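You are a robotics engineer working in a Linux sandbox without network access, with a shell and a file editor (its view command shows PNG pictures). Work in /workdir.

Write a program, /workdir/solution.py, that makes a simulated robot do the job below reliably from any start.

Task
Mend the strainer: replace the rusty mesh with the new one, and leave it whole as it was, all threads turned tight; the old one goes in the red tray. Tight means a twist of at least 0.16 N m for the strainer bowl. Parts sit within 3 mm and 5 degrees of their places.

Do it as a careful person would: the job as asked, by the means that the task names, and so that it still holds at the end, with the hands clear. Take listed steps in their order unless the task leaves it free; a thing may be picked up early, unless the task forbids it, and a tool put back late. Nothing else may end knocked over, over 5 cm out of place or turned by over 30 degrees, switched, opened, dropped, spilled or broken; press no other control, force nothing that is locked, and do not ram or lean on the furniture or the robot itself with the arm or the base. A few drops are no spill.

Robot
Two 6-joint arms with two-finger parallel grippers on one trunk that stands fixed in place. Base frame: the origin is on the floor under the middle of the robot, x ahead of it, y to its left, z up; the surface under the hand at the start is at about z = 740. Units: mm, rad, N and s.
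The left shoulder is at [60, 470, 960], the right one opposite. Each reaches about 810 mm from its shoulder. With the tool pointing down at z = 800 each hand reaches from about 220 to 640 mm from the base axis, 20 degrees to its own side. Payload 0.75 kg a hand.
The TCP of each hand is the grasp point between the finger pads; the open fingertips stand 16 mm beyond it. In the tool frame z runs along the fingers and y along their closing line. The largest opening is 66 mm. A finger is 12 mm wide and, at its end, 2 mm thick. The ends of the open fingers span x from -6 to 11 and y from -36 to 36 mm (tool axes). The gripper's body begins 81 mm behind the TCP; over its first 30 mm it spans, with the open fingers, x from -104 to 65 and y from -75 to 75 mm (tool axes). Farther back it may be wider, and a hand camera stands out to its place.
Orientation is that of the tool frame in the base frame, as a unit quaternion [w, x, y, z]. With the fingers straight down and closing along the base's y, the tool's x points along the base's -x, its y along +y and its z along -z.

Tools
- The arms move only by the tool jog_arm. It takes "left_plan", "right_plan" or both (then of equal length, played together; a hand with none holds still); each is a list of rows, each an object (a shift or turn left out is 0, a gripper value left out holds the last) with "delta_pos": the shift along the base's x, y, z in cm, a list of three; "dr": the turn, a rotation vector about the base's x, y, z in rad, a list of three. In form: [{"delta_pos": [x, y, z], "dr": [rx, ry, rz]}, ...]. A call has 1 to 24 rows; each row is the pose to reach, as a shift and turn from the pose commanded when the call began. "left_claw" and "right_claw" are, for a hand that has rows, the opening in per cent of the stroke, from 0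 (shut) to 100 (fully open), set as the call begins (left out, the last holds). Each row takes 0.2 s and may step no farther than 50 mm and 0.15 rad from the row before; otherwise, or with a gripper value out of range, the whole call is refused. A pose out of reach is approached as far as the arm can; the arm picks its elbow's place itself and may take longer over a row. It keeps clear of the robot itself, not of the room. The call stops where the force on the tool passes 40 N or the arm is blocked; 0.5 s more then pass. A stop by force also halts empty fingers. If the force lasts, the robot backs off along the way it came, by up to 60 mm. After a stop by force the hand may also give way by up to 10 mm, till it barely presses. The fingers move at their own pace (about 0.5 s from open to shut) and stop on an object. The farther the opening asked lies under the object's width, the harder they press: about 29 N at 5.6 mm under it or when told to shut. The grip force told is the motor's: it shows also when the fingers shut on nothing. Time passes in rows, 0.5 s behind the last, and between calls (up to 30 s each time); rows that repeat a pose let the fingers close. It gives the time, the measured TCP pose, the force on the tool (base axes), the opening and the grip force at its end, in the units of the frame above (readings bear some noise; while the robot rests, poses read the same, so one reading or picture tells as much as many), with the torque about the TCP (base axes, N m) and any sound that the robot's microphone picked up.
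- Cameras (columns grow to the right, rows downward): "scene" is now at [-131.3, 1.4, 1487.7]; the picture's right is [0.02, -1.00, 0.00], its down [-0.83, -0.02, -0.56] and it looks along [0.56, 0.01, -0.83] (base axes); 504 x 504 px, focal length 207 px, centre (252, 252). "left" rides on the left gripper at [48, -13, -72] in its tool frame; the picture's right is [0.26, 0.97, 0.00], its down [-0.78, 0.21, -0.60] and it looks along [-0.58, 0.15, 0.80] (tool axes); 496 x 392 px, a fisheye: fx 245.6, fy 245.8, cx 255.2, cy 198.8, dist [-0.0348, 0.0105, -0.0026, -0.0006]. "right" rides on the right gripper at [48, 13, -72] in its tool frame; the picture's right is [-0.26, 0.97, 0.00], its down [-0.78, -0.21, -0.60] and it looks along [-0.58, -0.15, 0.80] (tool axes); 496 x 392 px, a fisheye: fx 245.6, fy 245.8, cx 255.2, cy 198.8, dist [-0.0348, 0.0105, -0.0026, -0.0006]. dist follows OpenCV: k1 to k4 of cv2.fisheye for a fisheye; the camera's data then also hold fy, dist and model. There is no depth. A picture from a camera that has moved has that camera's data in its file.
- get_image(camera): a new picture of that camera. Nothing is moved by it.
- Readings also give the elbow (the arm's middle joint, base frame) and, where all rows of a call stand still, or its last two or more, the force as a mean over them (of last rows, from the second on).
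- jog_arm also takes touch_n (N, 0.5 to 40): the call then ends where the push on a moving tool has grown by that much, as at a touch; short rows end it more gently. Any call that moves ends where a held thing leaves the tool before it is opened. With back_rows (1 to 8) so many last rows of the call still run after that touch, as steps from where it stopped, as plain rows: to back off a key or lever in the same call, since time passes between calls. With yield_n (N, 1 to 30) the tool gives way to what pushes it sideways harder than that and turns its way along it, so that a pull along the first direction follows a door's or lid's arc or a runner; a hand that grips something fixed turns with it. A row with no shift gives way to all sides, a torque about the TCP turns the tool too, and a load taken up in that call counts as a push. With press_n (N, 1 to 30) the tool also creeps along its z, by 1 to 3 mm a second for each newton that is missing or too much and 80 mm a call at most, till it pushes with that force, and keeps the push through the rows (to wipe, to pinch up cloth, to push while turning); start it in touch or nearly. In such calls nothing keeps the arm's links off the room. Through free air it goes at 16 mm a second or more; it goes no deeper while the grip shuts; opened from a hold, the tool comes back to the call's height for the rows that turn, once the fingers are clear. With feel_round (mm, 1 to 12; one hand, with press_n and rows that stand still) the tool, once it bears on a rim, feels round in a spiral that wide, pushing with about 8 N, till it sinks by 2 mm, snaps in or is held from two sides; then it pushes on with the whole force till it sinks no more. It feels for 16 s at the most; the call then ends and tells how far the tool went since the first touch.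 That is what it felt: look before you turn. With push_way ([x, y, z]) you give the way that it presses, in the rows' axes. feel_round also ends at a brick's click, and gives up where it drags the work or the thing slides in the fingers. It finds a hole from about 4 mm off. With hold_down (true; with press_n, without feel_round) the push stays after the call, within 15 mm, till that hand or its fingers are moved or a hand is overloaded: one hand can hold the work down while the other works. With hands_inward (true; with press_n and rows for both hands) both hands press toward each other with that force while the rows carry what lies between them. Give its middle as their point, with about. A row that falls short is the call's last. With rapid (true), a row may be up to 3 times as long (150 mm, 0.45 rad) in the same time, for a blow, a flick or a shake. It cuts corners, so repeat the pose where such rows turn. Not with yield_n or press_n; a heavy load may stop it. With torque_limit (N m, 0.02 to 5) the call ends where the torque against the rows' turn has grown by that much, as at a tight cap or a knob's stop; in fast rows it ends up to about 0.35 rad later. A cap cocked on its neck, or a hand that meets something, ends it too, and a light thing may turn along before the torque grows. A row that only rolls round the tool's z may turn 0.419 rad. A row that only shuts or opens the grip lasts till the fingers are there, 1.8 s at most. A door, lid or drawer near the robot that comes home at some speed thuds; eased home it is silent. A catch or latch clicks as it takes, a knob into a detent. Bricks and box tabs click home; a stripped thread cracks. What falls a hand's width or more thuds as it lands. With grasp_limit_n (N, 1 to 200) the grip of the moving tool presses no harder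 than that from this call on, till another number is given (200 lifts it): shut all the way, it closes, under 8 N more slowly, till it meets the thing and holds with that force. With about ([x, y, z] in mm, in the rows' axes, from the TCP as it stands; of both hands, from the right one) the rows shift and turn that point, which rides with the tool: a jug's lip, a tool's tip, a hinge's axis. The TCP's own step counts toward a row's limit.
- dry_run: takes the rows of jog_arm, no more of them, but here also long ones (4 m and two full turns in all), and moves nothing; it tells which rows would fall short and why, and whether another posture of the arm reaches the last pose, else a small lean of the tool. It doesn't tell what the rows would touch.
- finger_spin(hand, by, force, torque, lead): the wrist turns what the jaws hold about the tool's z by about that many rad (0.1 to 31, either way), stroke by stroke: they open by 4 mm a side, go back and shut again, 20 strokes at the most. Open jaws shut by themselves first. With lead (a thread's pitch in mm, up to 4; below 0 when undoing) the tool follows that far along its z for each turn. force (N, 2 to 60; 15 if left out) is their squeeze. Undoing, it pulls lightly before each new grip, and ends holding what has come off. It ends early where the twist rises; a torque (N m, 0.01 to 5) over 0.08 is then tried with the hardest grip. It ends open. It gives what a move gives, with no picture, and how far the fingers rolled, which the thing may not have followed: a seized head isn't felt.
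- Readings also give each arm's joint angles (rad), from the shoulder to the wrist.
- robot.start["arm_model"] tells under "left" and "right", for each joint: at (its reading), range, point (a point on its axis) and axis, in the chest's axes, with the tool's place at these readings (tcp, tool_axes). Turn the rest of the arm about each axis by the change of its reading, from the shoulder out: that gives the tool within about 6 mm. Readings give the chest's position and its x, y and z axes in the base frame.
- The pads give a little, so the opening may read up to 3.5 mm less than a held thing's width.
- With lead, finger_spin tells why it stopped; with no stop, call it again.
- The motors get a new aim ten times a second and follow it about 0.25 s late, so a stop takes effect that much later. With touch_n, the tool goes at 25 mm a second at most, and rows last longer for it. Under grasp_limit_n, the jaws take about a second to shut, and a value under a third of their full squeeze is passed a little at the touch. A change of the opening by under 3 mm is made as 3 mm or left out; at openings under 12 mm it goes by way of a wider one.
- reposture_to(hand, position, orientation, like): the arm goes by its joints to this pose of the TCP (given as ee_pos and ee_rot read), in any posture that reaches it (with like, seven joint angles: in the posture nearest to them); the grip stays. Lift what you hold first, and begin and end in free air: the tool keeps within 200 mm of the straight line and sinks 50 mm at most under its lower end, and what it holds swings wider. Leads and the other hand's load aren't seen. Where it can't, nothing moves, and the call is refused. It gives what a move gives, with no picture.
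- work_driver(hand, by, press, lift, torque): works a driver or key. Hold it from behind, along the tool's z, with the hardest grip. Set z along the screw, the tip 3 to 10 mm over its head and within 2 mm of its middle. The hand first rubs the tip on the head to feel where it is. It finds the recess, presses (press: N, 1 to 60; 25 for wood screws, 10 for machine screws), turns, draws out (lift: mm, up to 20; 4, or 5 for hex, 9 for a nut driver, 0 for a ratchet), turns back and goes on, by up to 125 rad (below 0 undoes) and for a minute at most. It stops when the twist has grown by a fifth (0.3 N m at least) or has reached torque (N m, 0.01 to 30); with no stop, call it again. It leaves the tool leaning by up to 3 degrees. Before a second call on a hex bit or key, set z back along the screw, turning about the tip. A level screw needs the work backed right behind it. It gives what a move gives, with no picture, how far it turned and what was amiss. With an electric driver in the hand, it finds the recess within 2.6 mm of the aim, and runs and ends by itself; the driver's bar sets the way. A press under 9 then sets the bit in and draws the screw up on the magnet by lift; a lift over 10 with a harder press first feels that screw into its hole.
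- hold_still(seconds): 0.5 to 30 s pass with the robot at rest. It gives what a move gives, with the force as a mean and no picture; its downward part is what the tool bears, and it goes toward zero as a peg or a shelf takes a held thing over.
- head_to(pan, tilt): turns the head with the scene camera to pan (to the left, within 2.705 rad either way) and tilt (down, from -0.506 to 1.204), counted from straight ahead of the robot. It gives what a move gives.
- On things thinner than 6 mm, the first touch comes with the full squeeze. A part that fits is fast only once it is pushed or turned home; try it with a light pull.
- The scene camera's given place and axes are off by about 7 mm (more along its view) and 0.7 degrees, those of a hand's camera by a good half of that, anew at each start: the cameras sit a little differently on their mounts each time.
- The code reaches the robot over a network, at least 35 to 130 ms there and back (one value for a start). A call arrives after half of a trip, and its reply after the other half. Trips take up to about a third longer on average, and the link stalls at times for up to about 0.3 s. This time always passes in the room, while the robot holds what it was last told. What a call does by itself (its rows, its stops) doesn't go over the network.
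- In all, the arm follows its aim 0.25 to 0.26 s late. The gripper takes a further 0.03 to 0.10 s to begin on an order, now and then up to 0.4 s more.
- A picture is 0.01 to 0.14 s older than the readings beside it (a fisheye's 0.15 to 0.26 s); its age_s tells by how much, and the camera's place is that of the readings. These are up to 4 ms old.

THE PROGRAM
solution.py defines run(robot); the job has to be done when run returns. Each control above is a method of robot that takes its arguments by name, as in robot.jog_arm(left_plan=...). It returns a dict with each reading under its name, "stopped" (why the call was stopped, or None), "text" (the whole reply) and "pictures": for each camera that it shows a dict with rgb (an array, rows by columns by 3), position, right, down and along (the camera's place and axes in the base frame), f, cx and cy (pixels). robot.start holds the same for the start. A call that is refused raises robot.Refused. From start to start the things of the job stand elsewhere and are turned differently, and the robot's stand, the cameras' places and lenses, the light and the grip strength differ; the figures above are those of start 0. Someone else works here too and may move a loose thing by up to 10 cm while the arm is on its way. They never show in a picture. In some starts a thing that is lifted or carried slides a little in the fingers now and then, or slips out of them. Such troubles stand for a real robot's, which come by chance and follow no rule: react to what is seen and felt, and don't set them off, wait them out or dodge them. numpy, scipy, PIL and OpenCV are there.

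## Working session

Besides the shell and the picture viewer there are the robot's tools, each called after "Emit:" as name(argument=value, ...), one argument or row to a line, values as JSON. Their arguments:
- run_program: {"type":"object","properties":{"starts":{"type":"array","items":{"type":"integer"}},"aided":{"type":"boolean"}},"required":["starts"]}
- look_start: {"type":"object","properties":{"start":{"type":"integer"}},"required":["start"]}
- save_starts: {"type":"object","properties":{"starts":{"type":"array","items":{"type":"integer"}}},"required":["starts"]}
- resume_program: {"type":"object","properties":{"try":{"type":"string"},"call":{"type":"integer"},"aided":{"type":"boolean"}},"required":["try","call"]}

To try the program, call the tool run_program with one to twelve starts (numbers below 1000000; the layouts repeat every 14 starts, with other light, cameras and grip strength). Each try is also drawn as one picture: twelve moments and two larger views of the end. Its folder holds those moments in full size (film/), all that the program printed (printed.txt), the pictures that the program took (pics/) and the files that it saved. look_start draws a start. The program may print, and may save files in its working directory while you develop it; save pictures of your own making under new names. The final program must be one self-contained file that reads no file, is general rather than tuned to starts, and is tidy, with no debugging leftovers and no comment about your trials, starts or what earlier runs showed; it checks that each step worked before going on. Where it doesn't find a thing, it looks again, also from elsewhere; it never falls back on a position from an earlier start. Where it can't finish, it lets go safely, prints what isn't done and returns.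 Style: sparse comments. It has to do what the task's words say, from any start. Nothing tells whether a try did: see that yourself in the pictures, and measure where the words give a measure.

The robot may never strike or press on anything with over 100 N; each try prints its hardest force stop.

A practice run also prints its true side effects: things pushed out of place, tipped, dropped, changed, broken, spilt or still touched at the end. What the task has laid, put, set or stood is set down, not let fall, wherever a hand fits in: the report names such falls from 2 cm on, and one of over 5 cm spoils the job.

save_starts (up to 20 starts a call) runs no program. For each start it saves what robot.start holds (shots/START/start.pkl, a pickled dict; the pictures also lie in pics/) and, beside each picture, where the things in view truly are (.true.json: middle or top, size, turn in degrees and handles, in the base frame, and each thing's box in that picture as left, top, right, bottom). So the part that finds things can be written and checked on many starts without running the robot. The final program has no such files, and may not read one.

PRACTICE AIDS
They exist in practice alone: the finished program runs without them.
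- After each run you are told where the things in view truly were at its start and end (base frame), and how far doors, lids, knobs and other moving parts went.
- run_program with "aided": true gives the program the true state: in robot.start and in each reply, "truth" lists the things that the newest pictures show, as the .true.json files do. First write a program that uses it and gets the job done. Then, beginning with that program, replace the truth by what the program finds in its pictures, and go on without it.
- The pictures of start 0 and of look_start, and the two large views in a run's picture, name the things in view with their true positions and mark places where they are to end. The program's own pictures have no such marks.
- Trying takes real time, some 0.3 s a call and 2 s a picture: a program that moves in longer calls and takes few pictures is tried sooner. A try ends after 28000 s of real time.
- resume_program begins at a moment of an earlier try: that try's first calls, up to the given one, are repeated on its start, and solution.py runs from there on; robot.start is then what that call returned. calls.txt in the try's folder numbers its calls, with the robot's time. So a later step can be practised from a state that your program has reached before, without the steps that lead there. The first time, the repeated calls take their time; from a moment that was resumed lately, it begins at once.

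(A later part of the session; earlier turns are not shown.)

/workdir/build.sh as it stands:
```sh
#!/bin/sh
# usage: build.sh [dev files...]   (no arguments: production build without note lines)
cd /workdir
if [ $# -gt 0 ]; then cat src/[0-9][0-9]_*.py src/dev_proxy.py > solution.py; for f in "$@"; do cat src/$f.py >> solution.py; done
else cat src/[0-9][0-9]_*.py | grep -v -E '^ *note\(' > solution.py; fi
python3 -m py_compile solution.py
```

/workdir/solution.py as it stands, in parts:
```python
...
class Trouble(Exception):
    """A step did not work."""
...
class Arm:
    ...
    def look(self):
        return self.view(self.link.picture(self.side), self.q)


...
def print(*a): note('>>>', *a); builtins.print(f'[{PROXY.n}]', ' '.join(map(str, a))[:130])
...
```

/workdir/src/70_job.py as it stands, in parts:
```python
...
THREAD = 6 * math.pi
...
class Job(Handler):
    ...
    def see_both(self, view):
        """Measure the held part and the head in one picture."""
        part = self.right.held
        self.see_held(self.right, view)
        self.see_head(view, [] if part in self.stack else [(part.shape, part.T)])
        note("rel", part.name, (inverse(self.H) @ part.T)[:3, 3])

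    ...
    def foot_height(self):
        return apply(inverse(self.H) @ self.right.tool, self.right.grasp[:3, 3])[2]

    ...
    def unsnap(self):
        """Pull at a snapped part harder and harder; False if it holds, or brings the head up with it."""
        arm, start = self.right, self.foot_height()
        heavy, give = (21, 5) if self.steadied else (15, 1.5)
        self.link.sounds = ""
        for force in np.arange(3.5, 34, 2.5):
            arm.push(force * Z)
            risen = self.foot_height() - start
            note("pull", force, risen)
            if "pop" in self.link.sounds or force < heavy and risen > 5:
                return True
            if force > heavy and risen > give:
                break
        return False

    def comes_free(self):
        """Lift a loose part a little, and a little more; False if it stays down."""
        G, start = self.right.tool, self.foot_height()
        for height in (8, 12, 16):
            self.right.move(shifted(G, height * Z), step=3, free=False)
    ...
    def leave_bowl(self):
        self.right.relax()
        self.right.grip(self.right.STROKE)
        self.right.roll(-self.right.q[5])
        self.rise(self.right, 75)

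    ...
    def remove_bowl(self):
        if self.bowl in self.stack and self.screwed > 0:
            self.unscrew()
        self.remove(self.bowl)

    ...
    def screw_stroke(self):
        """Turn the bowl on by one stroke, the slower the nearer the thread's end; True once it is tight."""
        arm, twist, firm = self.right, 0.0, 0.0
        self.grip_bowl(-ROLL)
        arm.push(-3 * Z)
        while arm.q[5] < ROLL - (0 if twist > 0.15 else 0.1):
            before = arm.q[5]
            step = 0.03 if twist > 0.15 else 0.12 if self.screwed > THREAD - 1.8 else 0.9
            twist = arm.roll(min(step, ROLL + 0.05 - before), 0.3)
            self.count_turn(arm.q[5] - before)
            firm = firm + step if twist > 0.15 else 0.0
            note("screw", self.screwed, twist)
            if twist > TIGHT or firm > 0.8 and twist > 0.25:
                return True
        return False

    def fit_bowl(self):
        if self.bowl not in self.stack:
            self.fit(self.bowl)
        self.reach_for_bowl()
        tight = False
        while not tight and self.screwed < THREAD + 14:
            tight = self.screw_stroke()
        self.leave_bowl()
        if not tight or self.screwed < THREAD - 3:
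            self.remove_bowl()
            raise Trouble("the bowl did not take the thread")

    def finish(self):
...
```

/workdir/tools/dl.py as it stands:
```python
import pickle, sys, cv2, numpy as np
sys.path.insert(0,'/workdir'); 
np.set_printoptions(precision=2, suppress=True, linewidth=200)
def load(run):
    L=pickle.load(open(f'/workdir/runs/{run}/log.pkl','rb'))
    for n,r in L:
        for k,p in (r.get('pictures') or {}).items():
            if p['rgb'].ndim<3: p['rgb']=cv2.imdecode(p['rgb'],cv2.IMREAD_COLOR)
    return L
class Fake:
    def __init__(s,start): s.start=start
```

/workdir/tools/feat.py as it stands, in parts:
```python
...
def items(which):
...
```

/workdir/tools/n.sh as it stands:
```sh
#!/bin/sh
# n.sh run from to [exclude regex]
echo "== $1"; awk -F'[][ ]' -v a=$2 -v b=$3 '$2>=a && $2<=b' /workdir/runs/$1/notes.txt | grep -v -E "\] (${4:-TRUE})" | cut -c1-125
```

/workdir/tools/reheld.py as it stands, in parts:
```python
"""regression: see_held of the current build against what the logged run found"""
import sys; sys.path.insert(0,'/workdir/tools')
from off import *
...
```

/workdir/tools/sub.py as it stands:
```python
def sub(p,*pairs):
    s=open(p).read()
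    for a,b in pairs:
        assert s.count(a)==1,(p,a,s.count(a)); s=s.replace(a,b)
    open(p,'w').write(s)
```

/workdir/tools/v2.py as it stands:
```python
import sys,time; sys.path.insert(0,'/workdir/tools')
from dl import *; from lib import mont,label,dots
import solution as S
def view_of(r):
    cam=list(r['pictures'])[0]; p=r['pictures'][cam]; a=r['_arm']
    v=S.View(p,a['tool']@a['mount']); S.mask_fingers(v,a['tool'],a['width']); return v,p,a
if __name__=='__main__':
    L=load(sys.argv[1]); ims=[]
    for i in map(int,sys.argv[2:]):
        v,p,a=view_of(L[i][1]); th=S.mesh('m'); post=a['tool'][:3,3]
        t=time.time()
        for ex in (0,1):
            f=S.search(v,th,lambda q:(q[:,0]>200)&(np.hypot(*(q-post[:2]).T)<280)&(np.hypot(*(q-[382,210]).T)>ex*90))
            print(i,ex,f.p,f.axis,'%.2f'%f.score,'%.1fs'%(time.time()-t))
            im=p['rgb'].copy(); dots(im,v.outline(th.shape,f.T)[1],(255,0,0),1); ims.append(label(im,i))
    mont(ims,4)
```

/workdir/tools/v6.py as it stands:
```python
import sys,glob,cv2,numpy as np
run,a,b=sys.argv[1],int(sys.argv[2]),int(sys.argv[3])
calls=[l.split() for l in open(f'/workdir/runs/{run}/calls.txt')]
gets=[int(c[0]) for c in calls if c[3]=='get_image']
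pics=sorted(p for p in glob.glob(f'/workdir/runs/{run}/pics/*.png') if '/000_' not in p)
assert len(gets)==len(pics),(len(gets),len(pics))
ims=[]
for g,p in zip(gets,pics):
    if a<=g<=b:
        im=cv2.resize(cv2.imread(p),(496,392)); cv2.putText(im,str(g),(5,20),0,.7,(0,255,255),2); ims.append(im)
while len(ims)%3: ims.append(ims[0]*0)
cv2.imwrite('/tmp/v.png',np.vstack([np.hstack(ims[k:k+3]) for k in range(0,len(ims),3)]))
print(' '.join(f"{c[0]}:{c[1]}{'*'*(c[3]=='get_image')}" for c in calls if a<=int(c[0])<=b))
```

```bash
cd /workdir && export OMP_NUM_THREADS=1 && cat > /tmp/e.py <<'EOF'
import sys; sys.path.insert(0,'/workdir/tools')
from sub import sub
sub('/workdir/src/70_job.py',
('''                return False
            self.see_both(arm.look())
        return True
''','''                return False
            self.see_both(arm.look())
            if self.foot_height() > max(stage, part.loose) + 7:
                return False
        return True
'''),
('''the slower the nearer the thread's end; True once it is tight."""''','''the slower the nearer the thread's end; gives the twist if tight, else 0."""'''),
('''twist > 0.25:
                return True
        return False
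''','''twist > 0.25:
                return twist
        return 0.0
'''),
('''        tight = False
        while not tight and self.screwed < THREAD + 14:
            tight = self.screw_stroke()
        self.leave_bowl()
        if not tight or self.screwed < THREAD - 3:
            self.remove_bowl()
            raise Trouble("the bowl did not take the thread")
''','''        twist = 0.0
        while not twist and self.screwed < THREAD + 14:
            twist = self.screw_stroke()
        self.leave_bowl()
        if not twist or self.screwed < THREAD - 3:
            self.remove_bowl()
            raise Trouble("the bowl did not take the thread")
        print(f"The bowl is tight at {twist:.2f} N m.")
'''))
EOF
python3 /tmp/e.py && ./build.sh && awk 'length>120' solution.py; python3 tools/lint.py; ./build.sh none; cp -r src keep/src_060; df -h /workdir | tail -1
```

```text
once: ['run']
/dev/vda        252G  9.6G   72G  12% /
```

Emit:
run_program(
  starts=[388,389,390,391,392,393,394,395,396,397,398,399],
)

```text
start 388: the program ran to its end; ended at 692 s after 455 calls; force stops 0; side effects: none; picture: runs/060_start388/film.png
truly, at the start (base frame, mm): strainer head middle [370.0, -12.0, 799.0], turned -114.0 degrees; new mesh middle [373.0, 277.0, 774.0], turned 6.0 degrees; strainer cover middle [370.0, -12.0, 856.0], turned -114.0 degrees; scrap top [419.0, -372.0, 744.0], turned -61.0 degrees; strainer board middle [396.0, 234.0, 744.0], turned -101.0 degrees; red tray middle [419.0, -372.0, 755.0], turned -61.0 degrees
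truly, at the end (base frame, mm): strainer head middle [366.0, -19.0, 799.0], turned -113.0 degrees; new mesh middle [366.0, -19.0, 824.0], turned 9.0 degrees; strainer cover middle [366.0, -19.0, 856.0], turned -114.0 degrees; rusty mesh middle [420.0, -373.0, 770.0], turned -152.0 degrees; scrap top [419.0, -372.0, 744.0], turned -61.0 degrees; red tray middle [419.0, -372.0, 755.0], turned -61.0 degrees; strainer board middle [396.0, 234.0, 744.0], turned -101.0 degrees; purple towel middle [611.0, 519.0, 768.0], its own corners [[577.0, 558.0, 775.0], [549.0, 487.0, 803.0], [700.0, 463.0, 786.0], [702.0, 583.0, 757.0]], 19% lying open; green linen box middle [610.0, 520.0, 775.0], turned -90.0 degrees; banded pack of pillowcases middle [378.0, -786.0, 967.0], turned 179.0 degrees; banded pack of pillowcases middle [378.0, -786.0, 932.0], turned -178.0 degrees; banded pack of pillowcases middle [378.0, -786.0, 897.0], turned -178.0 degrees
[247] While pressing on the keeper: the keeper is not where it was.
[403] The bowl is tight at 0.63 N m.

start 389: the program ran to its end; ended at 615 s after 446 calls; force stops 0; side effects: none; picture: runs/060_start389/film.png
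truly, at the start (base frame, mm): strainer head middle [391.0, -60.0, 799.0], turned -116.0 degrees; new mesh middle [356.0, 167.0, 774.0], turned 12.0 degrees; strainer cover middle [391.0, -60.0, 856.0], turned -116.0 degrees; scrap top [290.0, -352.0, 744.0], turned -94.0 degrees; strainer board middle [346.0, 236.0, 744.0], turned -82.0 degrees; red tray middle [290.0, -352.0, 755.0], turned -94.0 degrees
truly, at the end (base frame, mm): strainer head middle [390.0, -60.0, 799.0], turned -116.0 degrees; new mesh middle [391.0, -60.0, 824.0], turned 38.0 degrees; strainer cover middle [390.0, -60.0, 856.0], turned -117.0 degrees; rusty mesh middle [287.0, -352.0, 770.0], turned -144.0 degrees; scrap top [290.0, -352.0, 744.0], turned -94.0 degrees; red tray middle [290.0, -352.0, 755.0], turned -94.0 degrees; strainer board middle [346.0, 236.0, 744.0], turned -82.0 degrees; purple towel middle [561.0, 518.0, 768.0], its own corners [[527.0, 557.0, 775.0], [499.0, 487.0, 803.0], [650.0, 462.0, 786.0], [652.0, 582.0, 757.0]], 19% lying open; green linen box middle [560.0, 520.0, 775.0], turned -90.0 degrees; banded pack of pillowcases middle [328.0, -786.0, 967.0], turned 179.0 degrees; banded pack of pillowcases middle [328.0, -786.0, 932.0], turned -178.0 degrees; banded pack of pillowcases middle [327.0, -786.0, 897.0], turned -178.0 degrees
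[407] The bowl is tight at 0.63 N m.

start 390: the program ran to its end; ended at 564 s after 388 calls; force stops 0; side effects: none; picture: runs/060_start390/film.png
truly, at the start (base frame, mm): strainer head middle [305.0, -24.0, 799.0], turned -96.0 degrees; new mesh middle [263.0, 169.0, 774.0], turned 140.0 degrees; strainer cover middle [305.0, -24.0, 856.0], turned -96.0 degrees; scrap top [317.0, -357.0, 744.0], turned -52.0 degrees; red tray middle [317.0, -357.0, 755.0], turned -52.0 degrees; strainer board middle [363.0, 238.0, 744.0], turned -88.0 degrees; leaflet middle [650.0, 7.0, 873.0], turned -84.0 degrees; teal t-shirt middle [690.0, -513.0, 770.0], its own corners (two of the hem, then the upper outer ends) [[636.0, -529.0, 741.0], [648.0, -467.0, 741.0], [672.0, -417.0, 741.0], [735.0, -531.0, 741.0]], the middle of its top edge [678.0, -462.0, 773.0], 21% lying open
truly, at the end (base frame, mm): strainer head middle [304.0, -25.0, 799.0], turned -96.0 degrees; new mesh middle [305.0, -24.0, 824.0], turned 132.0 degrees; strainer cover middle [304.0, -25.0, 856.0], turned -96.0 degrees; rusty mesh middle [318.0, -354.0, 770.0], turned -134.0 degrees; scrap top [317.0, -357.0, 744.0], turned -52.0 degrees; red tray middle [317.0, -357.0, 755.0], turned -52.0 degrees; strainer board middle [363.0, 238.0, 744.0], turned -88.0 degrees; purple towel middle [511.0, 518.0, 768.0], its own corners [[477.0, 557.0, 775.0], [449.0, 487.0, 803.0], [600.0, 462.0, 786.0], [602.0, 582.0, 757.0]], 19% lying open; green linen box middle [510.0, 520.0, 775.0], turned -90.0 degrees; banded pack of pillowcases middle [278.0, -786.0, 967.0], turned 179.0 degrees; banded pack of pillowcases middle [278.0, -786.0, 932.0], turned -178.0 degrees;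 banded pack of pillowcases middle [277.0, -786.0, 897.0], turned -178.0 degrees; teal t-shirt middle [690.0, -513.0, 770.0], its own corners (two of the hem, then the upper outer ends) [[636.0, -529.0, 741.0], [648.0, -467.0, 741.0], [672.0, -417.0, 741.0], [735.0, -531.0, 741.0]], the middle of its top edge [678.0, -462.0, 773.0], 21% lying open
[350] The bowl is tight at 0.75 N m.

start 391: the program ran to its end; ended at 577 s after 418 calls; force stops 0; side effects: none; picture: runs/060_start391/film.png
truly, at the start (base frame, mm): strainer head middle [499.0, -131.0, 799.0], turned -59.0 degrees; new mesh middle [403.0, 60.0, 774.0], turned -58.0 degrees; strainer cover middle [499.0, -131.0, 856.0], turned -59.0 degrees; scrap top [468.0, -418.0, 744.0], turned -59.0 degrees; strainer board middle [457.0, 138.0, 744.0], turned -92.0 degrees; red tray middle [468.0, -418.0, 755.0], turned -59.0 degrees
truly, at the end (base frame, mm): strainer head middle [498.0, -131.0, 799.0], turned -59.0 degrees; new mesh middle [499.0, -131.0, 824.0], turned -76.0 degrees; strainer cover middle [498.0, -131.0, 856.0], turned -60.0 degrees; rusty mesh middle [470.0, -420.0, 770.0], turned -91.0 degrees; scrap top [468.0, -418.0, 744.0], turned -59.0 degrees; red tray middle [468.0, -418.0, 755.0], turned -59.0 degrees; strainer board middle [457.0, 138.0, 744.0], turned -92.0 degrees; purple towel middle [661.0, 418.0, 768.0], its own corners [[627.0, 457.0, 775.0], [599.0, 387.0, 803.0], [750.0, 362.0, 786.0], [752.0, 482.0, 757.0]], 19% lying open; green linen box middle [660.0, 420.0, 775.0], turned -90.0 degrees
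[374] The bowl is tight at 0.52 N m.

start 392: the program ran to its end; ended at 607 s after 422 calls; force stops 0; side effects: none; picture: runs/060_start392/film.png
truly, at the start (base frame, mm): strainer head middle [438.0, -96.0, 799.0], turned -75.0 degrees; new mesh middle [422.0, 277.0, 774.0], turned 112.0 degrees; strainer cover middle [438.0, -96.0, 856.0], turned -75.0 degrees; scrap top [426.0, -339.0, 744.0], turned -69.0 degrees; red tray middle [426.0, -339.0, 755.0], turned -69.0 degrees; strainer board middle [460.0, 268.0, 744.0], turned -100.0 degrees
truly, at the end (base frame, mm): strainer head middle [435.0, -96.0, 799.0], turned -73.0 degrees; new mesh middle [435.0, -95.0, 824.0], turned 70.0 degrees; strainer cover middle [435.0, -96.0, 856.0], turned -72.0 degrees; rusty mesh middle [426.0, -340.0, 770.0], turned -90.0 degrees; scrap top [427.0, -339.0, 744.0], turned -69.0 degrees; red tray middle [427.0, -339.0, 755.0], turned -69.0 degrees; strainer board middle [460.0, 268.0, 744.0], turned -100.0 degrees; purple towel middle [661.0, 519.0, 768.0], its own corners [[627.0, 558.0, 775.0], [599.0, 487.0, 803.0], [750.0, 463.0, 786.0], [752.0, 583.0, 757.0]], 19% lying open; banded pack of pillowcases middle [428.0, -786.0, 967.0], turned 179.0 degrees; green linen box middle [660.0, 520.0, 775.0], turned -90.0 degrees; banded pack of pillowcases middle [428.0, -786.0, 932.0], turned -178.0 degrees; banded pack of pillowcases middle [428.0, -786.0, 897.0], turned -178.0 degrees
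[376] The bowl is tight at 0.75 N m.

start 393: the program ran to its end; ended at 615 s after 425 calls; force stops 0; side effects: none; picture: runs/060_start393/film.png
truly, at the start (base frame, mm): strainer head middle [497.0, -147.0, 799.0], turned -165.0 degrees; new mesh middle [519.0, 122.0, 774.0], turned 180.0 degrees; strainer cover middle [497.0, -147.0, 856.0], turned -165.0 degrees; scrap top [419.0, -397.0, 744.0], turned -71.0 degrees; red tray middle [419.0, -397.0, 755.0], turned -71.0 degrees; strainer board middle [500.0, 188.0, 744.0], turned -89.0 degrees
truly, at the end (base frame, mm): strainer head middle [496.0, -147.0, 799.0], turned -165.0 degrees; new mesh middle [497.0, -146.0, 824.0], turned 145.0 degrees; strainer cover middle [496.0, -147.0, 856.0], turned -166.0 degrees; rusty mesh middle [419.0, -396.0, 770.0], turned 175.0 degrees; scrap top [419.0, -397.0, 744.0], turned -71.0 degrees; red tray middle [419.0, -397.0, 755.0], turned -71.0 degrees; strainer board middle [500.0, 188.0, 744.0], turned -89.0 degrees; purple towel middle [661.0, 468.0, 768.0], its own corners [[627.0, 507.0, 775.0], [599.0, 437.0, 803.0], [750.0, 412.0, 786.0], [752.0, 532.0, 757.0]], 19% lying open; green linen box middle [660.0, 470.0, 775.0], turned -90.0 degrees
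[382] The bowl is tight at 0.59 N m.

start 394: the program ran to its end; ended at 605 s after 410 calls; force stops 0; side effects: none; picture: runs/060_start394/film.png
truly, at the start (base frame, mm): strainer head middle [384.0, -101.0, 799.0], turned -143.0 degrees; new mesh middle [358.0, 218.0, 774.0], turned 162.0 degrees; strainer cover middle [384.0, -101.0, 856.0], turned -143.0 degrees; scrap top [376.0, -346.0, 744.0], turned -76.0 degrees; strainer board middle [466.0, 267.0, 744.0], turned -88.0 degrees; red tray middle [376.0, -346.0, 755.0], turned -76.0 degrees; leaflet middle [736.0, -59.0, 873.0], turned -91.0 degrees
truly, at the end (base frame, mm): strainer head middle [384.0, -102.0, 799.0], turned -144.0 degrees; new mesh middle [384.0, -102.0, 824.0], turned 124.0 degrees; strainer cover middle [384.0, -102.0, 856.0], turned -141.0 degrees; rusty mesh middle [377.0, -347.0, 770.0], turned -172.0 degrees; scrap top [376.0, -346.0, 744.0], turned -76.0 degrees; red tray middle [376.0, -346.0, 755.0], turned -76.0 degrees; strainer board middle [466.0, 267.0, 744.0], turned -88.0 degrees; purple towel middle [611.0, 518.0, 768.0], its own corners [[577.0, 557.0, 775.0], [549.0, 487.0, 803.0], [700.0, 462.0, 786.0], [702.0, 582.0, 757.0]], 19% lying open; green linen box middle [610.0, 520.0, 775.0], turned -90.0 degrees; banded pack of pillowcases middle [378.0, -786.0, 967.0], turned 179.0 degrees; banded pack of pillowcases middle [378.0, -786.0, 932.0], turned -178.0 degrees; banded pack of pillowcases middle [377.0, -786.0, 897.0], turned -178.0 degrees
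[366] The bowl is tight at 0.56 N m.

start 395: the program ran to its end; ended at 649 s after 471 calls; force stops 0; side effects: none; picture: runs/060_start395/film.png
truly, at the start (base frame, mm): strainer head middle [392.0, -10.0, 799.0], turned -121.0 degrees; new mesh middle [288.0, 211.0, 754.0], turned -82.0 degrees; strainer cover middle [392.0, -10.0, 856.0], turned -121.0 degrees; scrap top [351.0, -342.0, 744.0], turned -57.0 degrees; strainer board middle [438.0, 260.0, 744.0], turned -82.0 degrees; red tray middle [351.0, -342.0, 755.0], turned -57.0 degrees
truly, at the end (base frame, mm): strainer head middle [392.0, -20.0, 799.0], turned -125.0 degrees; new mesh middle [393.0, -21.0, 824.0], turned 109.0 degrees; strainer cover middle [392.0, -20.0, 856.0], turned -121.0 degrees; rusty mesh middle [351.0, -342.0, 770.0], turned -149.0 degrees; scrap top [351.0, -342.0, 744.0], turned -57.0 degrees; red tray middle [351.0, -342.0, 755.0], turned -57.0 degrees; strainer board middle [438.0, 260.0, 744.0], turned -82.0 degrees; purple towel middle [611.0, 519.0, 768.0], its own corners [[577.0, 558.0, 775.0], [549.0, 487.0, 803.0], [700.0, 463.0, 786.0], [702.0, 583.0, 757.0]], 19% lying open; green linen box middle [610.0, 520.0, 775.0], turned -90.0 degrees; banded pack of pillowcases middle [378.0, -786.0, 967.0], turned 179.0 degrees; banded pack of pillowcases middle [378.0, -786.0, 932.0], turned -178.0 degrees; banded pack of pillowcases middle [378.0, -786.0, 897.0], turned -178.0 degrees
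[421] The bowl is tight at 0.70 N m.

start 396: the program ran to its end; ended at 590 s after 407 calls; force stops 0; side effects: none; picture: runs/060_start396/film.png
truly, at the start (base frame, mm): strainer head middle [382.0, -98.0, 799.0], turned -92.0 degrees; new mesh middle [252.0, 197.0, 774.0], turned 95.0 degrees; strainer cover middle [382.0, -98.0, 856.0], turned -92.0 degrees; scrap top [266.0, -345.0, 744.0], turned -82.0 degrees; strainer board middle [291.0, 231.0, 744.0], turned -72.0 degrees; red tray middle [266.0, -345.0, 755.0], turned -82.0 degrees; leaflet middle [648.0, 69.0, 873.0], turned -109.0 degrees; teal t-shirt middle [690.0, -513.0, 770.0], its own corners (two of the hem, then the upper outer ends) [[636.0, -529.0, 741.0], [648.0, -467.0, 741.0], [672.0, -417.0, 741.0], [735.0, -531.0, 741.0]], the middle of its top edge [678.0, -462.0, 773.0], 21% lying open
truly, at the end (base frame, mm): strainer head middle [382.0, -98.0, 799.0], turned -92.0 degrees; new mesh middle [383.0, -99.0, 824.0], turned 80.0 degrees; strainer cover middle [382.0, -98.0, 856.0], turned -91.0 degrees; rusty mesh middle [265.0, -348.0, 770.0], turned -107.0 degrees; scrap top [266.0, -345.0, 744.0], turned -82.0 degrees; red tray middle [266.0, -345.0, 755.0], turned -82.0 degrees; strainer board middle [291.0, 231.0, 744.0], turned -72.0 degrees; purple towel middle [511.0, 518.0, 768.0], its own corners [[477.0, 557.0, 775.0], [449.0, 487.0, 803.0], [600.0, 462.0, 786.0], [602.0, 582.0, 757.0]], 19% lying open; green linen box middle [510.0, 520.0, 775.0], turned -90.0 degrees; banded pack of pillowcases middle [278.0, -786.0, 967.0], turned 179.0 degrees; banded pack of pillowcases middle [278.0, -786.0, 932.0], turned -178.0 degrees;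 banded pack of pillowcases middle [277.0, -786.0, 897.0], turned -178.0 degrees; teal t-shirt middle [690.0, -513.0, 770.0], its own corners (two of the hem, then the upper outer ends) [[636.0, -529.0, 741.0], [648.0, -467.0, 741.0], [672.0, -417.0, 741.0], [735.0, -531.0, 741.0]], the middle of its top edge [678.0, -462.0, 773.0], 21% lying open
[364] The bowl is tight at 0.61 N m.

start 397: the program ran to its end; ended at 641 s after 436 calls; force stops 0; side effects: none; picture: runs/060_start397/film.png
truly, at the start (base frame, mm): strainer head middle [359.0, -150.0, 799.0], turned -45.0 degrees; new mesh middle [373.0, 214.0, 774.0], turned 71.0 degrees; strainer cover middle [359.0, -150.0, 856.0], turned -45.0 degrees; scrap top [403.0, -370.0, 744.0], turned -100.0 degrees; strainer board middle [462.0, 190.0, 744.0], turned -80.0 degrees; red tray middle [403.0, -370.0, 755.0], turned -100.0 degrees
truly, at the end (base frame, mm): strainer head middle [359.0, -150.0, 799.0], turned -44.0 degrees; new mesh middle [359.0, -150.0, 824.0], turned 28.0 degrees; strainer cover middle [359.0, -150.0, 856.0], turned -44.0 degrees; rusty mesh middle [402.0, -371.0, 770.0], turned -75.0 degrees; scrap top [403.0, -370.0, 744.0], turned -100.0 degrees; red tray middle [403.0, -370.0, 755.0], turned -100.0 degrees; strainer board middle [462.0, 190.0, 744.0], turned -80.0 degrees; purple towel middle [611.0, 469.0, 768.0], its own corners [[577.0, 508.0, 775.0], [549.0, 437.0, 803.0], [700.0, 413.0, 786.0], [702.0, 533.0, 757.0]], 19% lying open; green linen box middle [610.0, 470.0, 775.0], turned -90.0 degrees
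[393] The bowl is tight at 0.75 N m.

start 398: the program ran to its end; ended at 579 s after 430 calls; force stops 0; side effects: none; picture: runs/060_start398/film.png
truly, at the start (base frame, mm): strainer head middle [438.0, -94.0, 799.0], turned -123.0 degrees; new mesh middle [432.0, 219.0, 774.0], turned -54.0 degrees; strainer cover middle [438.0, -94.0, 856.0], turned -123.0 degrees; scrap top [307.0, -320.0, 744.0], turned -92.0 degrees; red tray middle [307.0, -320.0, 755.0], turned -92.0 degrees; strainer board middle [479.0, 244.0, 744.0], turned -88.0 degrees; leaflet middle [750.0, 11.0, 873.0], turned -93.0 degrees
truly, at the end (base frame, mm): strainer head middle [435.0, -95.0, 799.0], turned -122.0 degrees; new mesh middle [435.0, -95.0, 824.0], turned -94.0 degrees; strainer cover middle [435.0, -95.0, 856.0], turned -124.0 degrees; rusty mesh middle [305.0, -319.0, 770.0], turned -136.0 degrees; scrap top [307.0, -320.0, 744.0], turned -92.0 degrees; red tray middle [307.0, -320.0, 755.0], turned -92.0 degrees; strainer board middle [479.0, 244.0, 744.0], turned -88.0 degrees; purple towel middle [611.0, 518.0, 768.0], its own corners [[577.0, 557.0, 775.0], [549.0, 487.0, 803.0], [700.0, 462.0, 786.0], [702.0, 582.0, 757.0]], 19% lying open; green linen box middle [610.0, 520.0, 775.0], turned -90.0 degrees; banded pack of pillowcases middle [378.0, -786.0, 967.0], turned 179.0 degrees; banded pack of pillowcases middle [378.0, -786.0, 932.0], turned -178.0 degrees; banded pack of pillowcases middle [377.0, -786.0, 897.0], turned -178.0 degrees
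[381] The bowl is tight at 0.58 N m.

start 399: the program ran to its end; ended at 254 s after 168 calls; force stops 0; side effects: none; picture: runs/060_start399/film.png
truly, at the start (base frame, mm): strainer head middle [493.0, -66.0, 799.0], turned -149.0 degrees; new mesh middle [424.0, 264.0, 774.0], turned -14.0 degrees; strainer cover middle [493.0, -66.0, 856.0], turned -149.0 degrees; scrap top [384.0, -363.0, 744.0], turned -111.0 degrees; strainer board middle [476.0, 253.0, 744.0], turned -75.0 degrees; red tray middle [384.0, -363.0, 755.0], turned -111.0 degrees; leaflet middle [753.0, 28.0, 873.0], turned -88.0 degrees
truly, at the end (base frame, mm): strainer head middle [437.0, -78.0, 799.0], turned -123.0 degrees; new mesh middle [365.0, 24.0, 766.0], turned -40.0 degrees; strainer bowl middle [437.0, -78.0, 845.0], turned -105.0 degrees; strainer cover middle [542.0, -232.0, 798.0], turned -165.0 degrees; rusty mesh middle [436.0, -78.0, 824.0], turned -122.0 degrees; scrap top [384.0, -363.0, 744.0], turned -111.0 degrees; red tray middle [384.0, -363.0, 755.0], turned -111.0 degrees; strainer board middle [476.0, 253.0, 744.0], turned -75.0 degrees; purple towel middle [611.0, 518.0, 768.0], its own corners [[577.0, 557.0, 775.0], [549.0, 487.0, 803.0], [700.0, 462.0, 786.0], [702.0, 582.0, 757.0]], 19% lying open; green linen box middle [610.0, 520.0, 775.0], turned -90.0 degrees; banded pack of pillowcases middle [378.0, -786.0, 967.0], turned 179.0 degrees; banded pack of pillowcases middle [378.0, -786.0, 932.0], turned -178.0 degrees; banded pack of pillowcases middle [377.0, -786.0, 897.0], turned -178.0 degrees
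[120] While taking off the bowl: the strainer is not where it was.
[131] While taking off the bowl: the strainer is nowhere in sight.
[140] While taking off the bowl: the strainer is nowhere in sight.
[149] While taking off the bowl: the strainer is nowhere in sight.
[158] While taking off the bowl: the strainer is nowhere in sight.
[167] While taking off the bowl: the strainer is nowhere in sight.
[168] NOT DONE taking off the bowl
```

```bash
cd /workdir; tools/n.sh 060_start399 66 141
```

```text
== 060_start399
[66 121s] head [503.  -69.7 740.7] [-0.6  0.1 57.3] 0.748 0.745
[66 121s] align [ 0.   0.9 -2.1] 0.392
[68 122s] head [503.  -70.3 740.5] [-0.5  0.4 57.3] 0.741 0.731
[68 122s] align [ 1.8 -1.6 -0.8] 0.275
[70 124s] head [502.9 -69.9 740.8] [-0.5  0.2 57.3] 0.726 0.71
[70 124s] align [-1.1  0.1 -0.7] 0.327
[72 126s] gripped 20.2
[73 126s] held [ 42.    0.1 116.4] [-20.1  -0.  -53.7] 0.681
[73 126s] held [ 42.    0.1 116.4] [-20.1  -0.  -53.7] 0.681
[73 126s] head [502.8 -69.8 740.6] [-0.6  0.3 57.3] 0.724 0.657
[73 126s] rel cover [ 0.1  0.1 57.9]
[74 128s] pull 3.5 0.0992
[75 129s] pull 6 0.0926
[76 130s] pull 8.5 0.0927
[77 132s] pull 11 0.0865
[78 133s] pull 13.5 0.281
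[79 134s] pull 16 0.565
[80 135s] !! {'heard': 'pop'}
[80 135s] pull 18.5 22.1
[81 135s] held [ 54.3   0.4 111.6] [-26.2  -0.2 -51. ] 0.699
[81 135s] head [502.4 -69.6 742.6] [-0.1 -0.  57.3] 0.838 0.738
[81 135s] rel cover [-0.9 -0.  77.6]
[82 139s] lifted 5.09
[83 141s] lifted -0.0188
[83 141s] park [ 550. -240.  740.] 0 0.75 False
[85 146s] held [ 47.    0.7 115.1] [-22.3  -0.4 -52.8] 0.7
[86 148s] down 18 -1.06
[87 149s] down 9 0.724
[88 151s] down 0 2.02
[89 153s] down -3 5.12
[93 156s] cover [ 552.  -236.1  741.9] [-0.4  0.4 57.3] 0.746 0.699
[93 156s] ===== taking off the bowl
[96 160s] head [504.2 -69.  738.1] [-0.5  0.5 57.3] 0.776 0.759
[96 160s] align [  0.4  -2.2 -13.1] 0.776
[98 162s] head [504.4 -68.9 737.9] [-0.6  0.5 57.3] 0.775 0.761
[98 162s] align [-1.   1.3  2. ] 0.35
[102 168s] head [500.3 -71.2 740.8] [ 0.2  0.5 57.3] 0.689 0.67
[102 168s] align [ 1.2 -2.5 14.4] 0.657
[104 170s] head [500.3 -71.2 741.4] [ 0.2  0.5 57.3] 0.733 0.717
[104 170s] align [0.9 2.3 7.4] 0.944
[106 172s] head [500.6 -71.1 740.7] [ 0.1  0.3 57.3] 0.712 0.684
[106 172s] align [5.  4.9 6.6] 0.338
[108 174s] head [500.6 -71.4 740.8] [ 0.2  0.5 57.3] 0.67 0.639
[108 174s] align [ 4.2  1.3 14.1] 1.17
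[110 177s] gripped 46
[111 180s] squeeze 33.1 43.8
[112 180s] squeeze 7.4 44
[113 182s] !! {'stopped': 'stopped in row 3 (right hand): the held thing left the tool; the commanded pose is now the measure
[113 182s] stroke 0 -0.08
[117 188s] grip bowl 1 0.28 0
[120 191s] head [711.    9.  736.2] [ 0.3  0.1 57.3] 0.275 0.26
[120 191s] >>> While taking off the bowl: the strainer is not where it was.
[125 198s] stack 0.142 0.184
[125 198s] head [464.5 -59.  712.2] [-1.  -1.  57.3] 0.411 0.371
[128 201s] stack 0.199 0.212
[128 201s] head [469.1 -54.6 715.8] [-0.4 -0.7 57.3] 0.434 0.395
[131 205s] stack 0.229 0.243
[131 205s] head [472.  -76.1 727.4] [-0.5 -0.3 57.3] 0.304 0.267
[131 205s] >>> While taking off the bowl: the strainer is nowhere in sight.
[134 209s] stack 0.143 0.252
[134 209s] head [464.8 -59.1 715.8] [-1.1 -1.3 57.3] 0.415 0.369
[137 212s] stack 0.2 0.227
[137 212s] head [475.5 -49.4 719.3] [ 0.1  0.2 57.3] 0.411 0.388
[140 216s] stack 0.227 0.238
[140 216s] head [471.6 -75.9 726. ] [-0.4 -0.2 57.3] 0.306 0.273
[140 216s] >>> While taking off the bowl: the strainer is nowhere in sight.
```

```bash
cd /workdir && cat > /tmp/r.py <<'EOF'
import sys; sys.path.insert(0,'/workdir/tools')
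from dl import *
L=pickle.load(open(f'/workdir/runs/{sys.argv[1]}/log.pkl','rb'))
for i in range(int(sys.argv[2]),int(sys.argv[3])):
    n,r=L[i]
    if n=='get_image': continue
    kw=r['_call'][1]; pl=kw.get('right_plan')
    if not pl: continue
    print(i,len(pl),np.array(pl[-1].get('delta_pos',[0,0,0]))*10,round(pl[-1].get('dr',[0,0,0])[2],2),{k:v for k,v in kw.items() if 'plan' not in k},'|',r['right_ee_pos'],'q7',r['right_joint angles'][6],'F',r['right_ft_force'],'Mz',r['right_moment'][2],'w',r['right_grip_width'],r['right_finger_force'],r['stopped'] or '', 'OOR' if 'out of reach' in r['text'] else '')
EOF
python3 /tmp/r.py 060_start399 72 121
```

```text
72 2 [0 0 0] 0 {'right_claw': 0.0, 'grasp_limit_n': 200} | [490.7, -63.2, 921.9] q7 0.014 F [3.4, 3.6, 0.7] Mz -0.05 w 20.2 32.7  
74 3 [ 2.46  3.92 17.68] 0.0 {} | [490.7, -63.0, 922.0] q7 0.014 F [6.0, 6.3, -6.3] Mz -0.01 w 20.2 33.3  
75 3 [0.89 1.01 5.65] 0.0 {} | [490.7, -62.8, 922.0] q7 0.016 F [12.3, 10.7, -6.9] Mz 0.06 w 20.2 33.6  
76 3 [0.81 0.94 5.56] -0.0 {} | [490.7, -62.8, 922.0] q7 0.016 F [10.4, 9.2, -9.3] Mz 0.03 w 20.2 33.4  
77 3 [0.77 0.7  5.55] 0.0 {} | [490.7, -62.7, 922.0] q7 0.016 F [7.9, 8.9, -11.0] Mz 0.01 w 20.2 32.9  
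78 3 [0.73 0.75 5.57] -0.0 {} | [491.1, -62.6, 922.2] q7 0.017 F [5.5, 5.4, -15.1] Mz 0.03 w 20.2 33.0  
79 3 [1.09 0.71 5.88] 0.0 {} | [491.6, -62.2, 922.5] q7 0.019 F [7.0, 6.9, -16.4] Mz 0.02 w 20.2 33.3  
80 3 [1.13 0.95 6.05] -0.0 {} | [494.9, -59.4, 944.0] q7 0.019 F [5.2, 4.7, -9.0] Mz -0.05 w 20.0 33.0  
82 13 [ -8.73 -11.47  38.47] -0.0 {} | [491.0, -65.2, 997.5] q7 0.007 F [0.7, 1.5, -6.8] Mz 0.02 w 20.0 33.5  
83 10 [-1.32  2.29 16.33] 0.0 {} | [491.1, -65.2, 1032.3] q7 0.003 F [-13.8, -13.6, -6.7] Mz -0.03 w 20.0 33.2  
84 15 [  47.26 -172.54 -140.88] -0.3 {} | [537.8, -237.3, 898.7] q7 0.037 F [2.5, 0.3, 4.4] Mz 0.01 w 20.0 32.5  
86 7 [  3.01   6.44 -12.69] 0.01 {} | [537.4, -233.8, 880.4] q7 0.026 F [-10.4, -6.5, -1.0] Mz 0.03 w 20.0 32.8  
87 5 [ 2.47 -2.21 -8.5 ] -0.0 {} | [539.3, -233.1, 873.2] q7 0.026 F [-7.8, -4.3, 1.8] Mz -0.08 w 20.0 32.7  
88 5 [ -3.83  -1.85 -13.7 ] 0.0 {} | [539.3, -233.8, 865.5] q7 0.031 F [2.3, 1.9, 6.2] Mz -0.06 w 20.0 32.9  
89 5 [3.79 2.59 1.67] 0.0 {} | [540.5, -231.9, 865.6] q7 0.026 F [-4.6, -1.4, 5.4] Mz 0.01 w 20.0 33.0  
90 1 [-0.91  2.13  8.71] 0.01 {} | [540.1, -230.4, 866.0] q7 0.026 F [6.9, 3.2, -1.3] Mz -0.06 w 20.0 32.6  
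91 2 [0 0 0] 0 {'right_claw': 61.21212121212121, 'grasp_limit_n': 200} | [540.2, -229.6, 865.7] q7 0.024 F [8.8, 4.9, -0.1] Mz 0.05 w 40.0 0.1  
92 7 [ 1.27  1.77 37.8 ] -0.0 {} | [539.2, -230.5, 892.3] q7 0.024 F [0.6, -0.1, -6.0] Mz 0.05 w 40.0 0.1  
94 2 [0 0 0] 0 {'right_claw': 100.0, 'grasp_limit_n': 200} | [539.2, -230.3, 893.0] q7 0.024 F [2.7, 1.9, -5.4] Mz 0.03 w 66.0 0.0  
95 10 [-65.44 154.05  32.79] 0.28 {} | [478.5, -74.3, 938.5] q7 -0.002 F [-17.9, -15.9, -4.7] Mz -0.06 w 66.0 0.0  
97 7 [ 1.95 -4.27 -4.74] -0.01 {} | [480.2, -77.5, 923.1] q7 0.002 F [19.4, 17.9, 3.4] Mz 0.02 w 66.0 0.0  
99 11 [ 10.86  16.73 -77.41] 0.01 {} | [489.8, -63.2, 857.0] q7 0.009 F [-16.0, -15.7, -0.7] Mz 0.01 w 66.0 0.0  
100 2 [0 0 0] 0 {'right_claw': 100.0, 'grasp_limit_n': 200} | [489.8, -63.2, 857.0] q7 0.009 F [-16.6, -16.4, -0.1] Mz 0.0 w 66.0 0.1  
101 7 [ 0. -0.  0.] -2.78 {} | [489.2, -63.1, 842.8] q7 2.793 F [13.7, 12.4, -2.5] Mz -0.02 w 66.0 0.0  
103 7 [ 2.88 -4.16 12.98] 0.0 {} | [489.5, -67.8, 850.4] q7 2.789 F [0.5, 1.4, -6.8] Mz 0.02 w 66.0 0.1  
105 6 [ -4.89  -0.08 -19.42] 0.0 {} | [487.6, -68.6, 850.4] q7 2.794 F [-17.0, -16.1, -1.2] Mz 0.02 w 66.0 0.1  
107 6 [-0.4   1.37 -7.25] 0.0 {} | [486.4, -67.0, 843.0] q7 2.791 F [-17.8, -16.4, -0.9] Mz 0.01 w 66.0 0.1  
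109 1 [ -4.34  -5.67 -10.2 ] -0.0 {} | [480.5, -72.7, 825.2] q7 2.791 F [6.8, 7.0, -1.6] Mz -0.01 w 66.0 0.1  
110 2 [0 0 0] 0 {'right_claw': 0.0, 'grasp_limit_n': 200} | [484.4, -77.7, 825.8] q7 2.791 F [-6.5, -6.4, 0.3] Mz 0.03 w 46.0 33.1  
111 9 [0. 0. 0.] 0.45 {} | [490.6, -82.1, 826.0] q7 2.381 F [-15.0, -17.0, -1.1] Mz -0.32 w 43.8 33.1  
112 2 [0 0 0] 0 {'right_claw': 0.0, 'grasp_limit_n': 8} | [491.0, -82.8, 826.1] q7 2.36 F [-5.8, -8.8, -0.5] Mz -0.11 w 44.0 7.4  
113 18 [ 0. -0. -0.] -1.12 {'torque_limit': 0.42} | [500.4, -91.2, 828.1] q7 1.913 F [-14.6, -13.7, -0.2] Mz -0.08 w 38.5 1.7 stopped in row 3 (right hand): the held thing left the tool; the commanded pose is now the measured one 
114 1 [0.87 0.36 5.32] 0.0 {} | [501.0, -91.8, 828.5] q7 1.925 F [-8.2, -6.6, -3.3] Mz 0.0 w 36.1 5.6  
115 2 [0 0 0] 0 {'right_claw': 100.0, 'grasp_limit_n': 200} | [500.9, -91.8, 831.9] q7 1.918 F [-13.1, -10.7, -1.3] Mz 0.03 w 66.0 0.1  
116 5 [ 0.  0. -0.] 1.92 {} | [491.2, -72.2, 838.1] q7 0.038 F [-6.6, -2.4, 0.0] Mz -0.07 w 66.0 0.0  
117 11 [-20.14   6.29  92.97] -0.02 {} | [482.4, -83.5, 912.9] q7 0.044 F [12.4, 10.8, -1.8] Mz -0.04 w 66.0 0.0  
118 2 [0 0 0] 0 {'right_claw': 100.0, 'grasp_limit_n': 200} | [482.4, -83.5, 912.9] q7 0.044 F [11.7, 11.1, -2.6] Mz -0.02 w 66.0 0.1  
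119 9 [ 6.89 20.   27.97] 0.07 {} | [489.7, -62.9, 942.6] q7 0.002 F [17.1, 14.7, 1.3] Mz -0.03 w 66.0 0.2  
```

```bash
cd /workdir && cat > /tmp/r2.py <<'EOF'
import sys; sys.path.insert(0,'/workdir/tools')
from dl import *
np.set_printoptions(precision=0)
L=pickle.load(open(f'/workdir/runs/{sys.argv[1]}/log.pkl','rb'))
a=L[60][1]['_snap']['arms']['right']; print('limits',a['limits'].T*1e3,'bias',a['bias']*1e3,a['offset'])
for i in range(int(sys.argv[2]),int(sys.argv[3])):
    n,r=L[i]
    if n=='get_image': continue
    a=L[i+1][1]['_snap']['arms']['right']; q=np.array(r['right_joint angles'])[[0,1,3,4,5,6]]
    print(i,'q',q*1e3,'aim-q',(a['aim']-q)*1e3,'trim',a['trim']*1e3)
EOF
python3 /tmp/r2.py 060_start399 92 112; python3 tools/v4.py 060_start399 1 98 102 108 120 125 128
```

```text
limits [[-3054. -1815.    35. -3054. -1833. -3054.]
 [ 3054.  1222.  3107.  3054.  2199.  3054.]] bias [ 0. 10.  2. 19. 15. 18.] [14. -6.  8.]
92 q [ 473.  440. 1588.  -42.  674.   24.] aim-q [ -1. -41.   2.   6. -10.  -9.] trim [  1.  -4.   7.   3. -10.  -6.]
94 q [ 473.  440. 1588.  -40.  674.   24.] aim-q [ -1. -41.   2.   4. -10.  -9.] trim [  1.  -4.   7.   3. -10.  -6.]
95 q [ 763.  894.  555.  -14. 1658.   -2.] aim-q [ -0. -30.  11.   1. -12.  -0.] trim [ -0. -13.  15.   0. -13.  -1.]
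97 q [ 759.  895.  602.  -21. 1623.    2.] aim-q [ -1. -53.  23.   1. -20.   4.] trim [  1. -15.  15.   2. -15.   0.]
99 q [ 763. 1019.  585.  -16. 1513.    9.] aim-q [  0. -32.  11.   2. -21.  -2.] trim [ -1. -15.  15.  -0. -15.  -2.]
100 q [ 763. 1019.  585.  -16. 1513.    9.] aim-q [  0. -32.  11.   2. -21.  -2.] trim [ -1. -15.  15.  -0. -15.  -2.]
101 q [ 761. 1011.  649.   -9. 1449. 2793.] aim-q [  2. -24. -53.  -5.  43.   5.] trim [ -1. -15.  15.  -0. -15.  -2.]
103 q [ 756.  972.  698.  -12. 1429. 2789.] aim-q [  1. -18. -82.  -9.  59.   1.] trim [ 1.  8. -8. -4.  8.  0.]
105 q [ 761.  974.  696.  -21. 1438. 2794.] aim-q [  3.  11. -90.  -3.  60.  -1.] trim [  1.  15. -15.  -2.  15.  -1.]
107 q [ 763. 1016.  637.  -16. 1482. 2791.] aim-q [  1.   3. -76.  -2.  37.  -1.] trim [ -0.  15. -15.  -3.  15.  -1.]
109 q [ 763. 1018.  693.  -16. 1456. 2791.] aim-q [ -0. -12. -72.  -4.  42.   1.] trim [ -0.  15. -15.  -3.  15.  -1.]
110 q [ 752. 1018.  691.  -19. 1461. 2791.] aim-q [ 11. -12. -70.  -1.  37.   1.] trim [ -0.  15. -15.  -3.  15.  -1.]
111 q [ 745. 1030.  668.  -33. 1475. 2381.] aim-q [ 18. -24. -47.  13.  23. -39.] trim [ -0.  15. -15.  -3.  15.  -1.]
```

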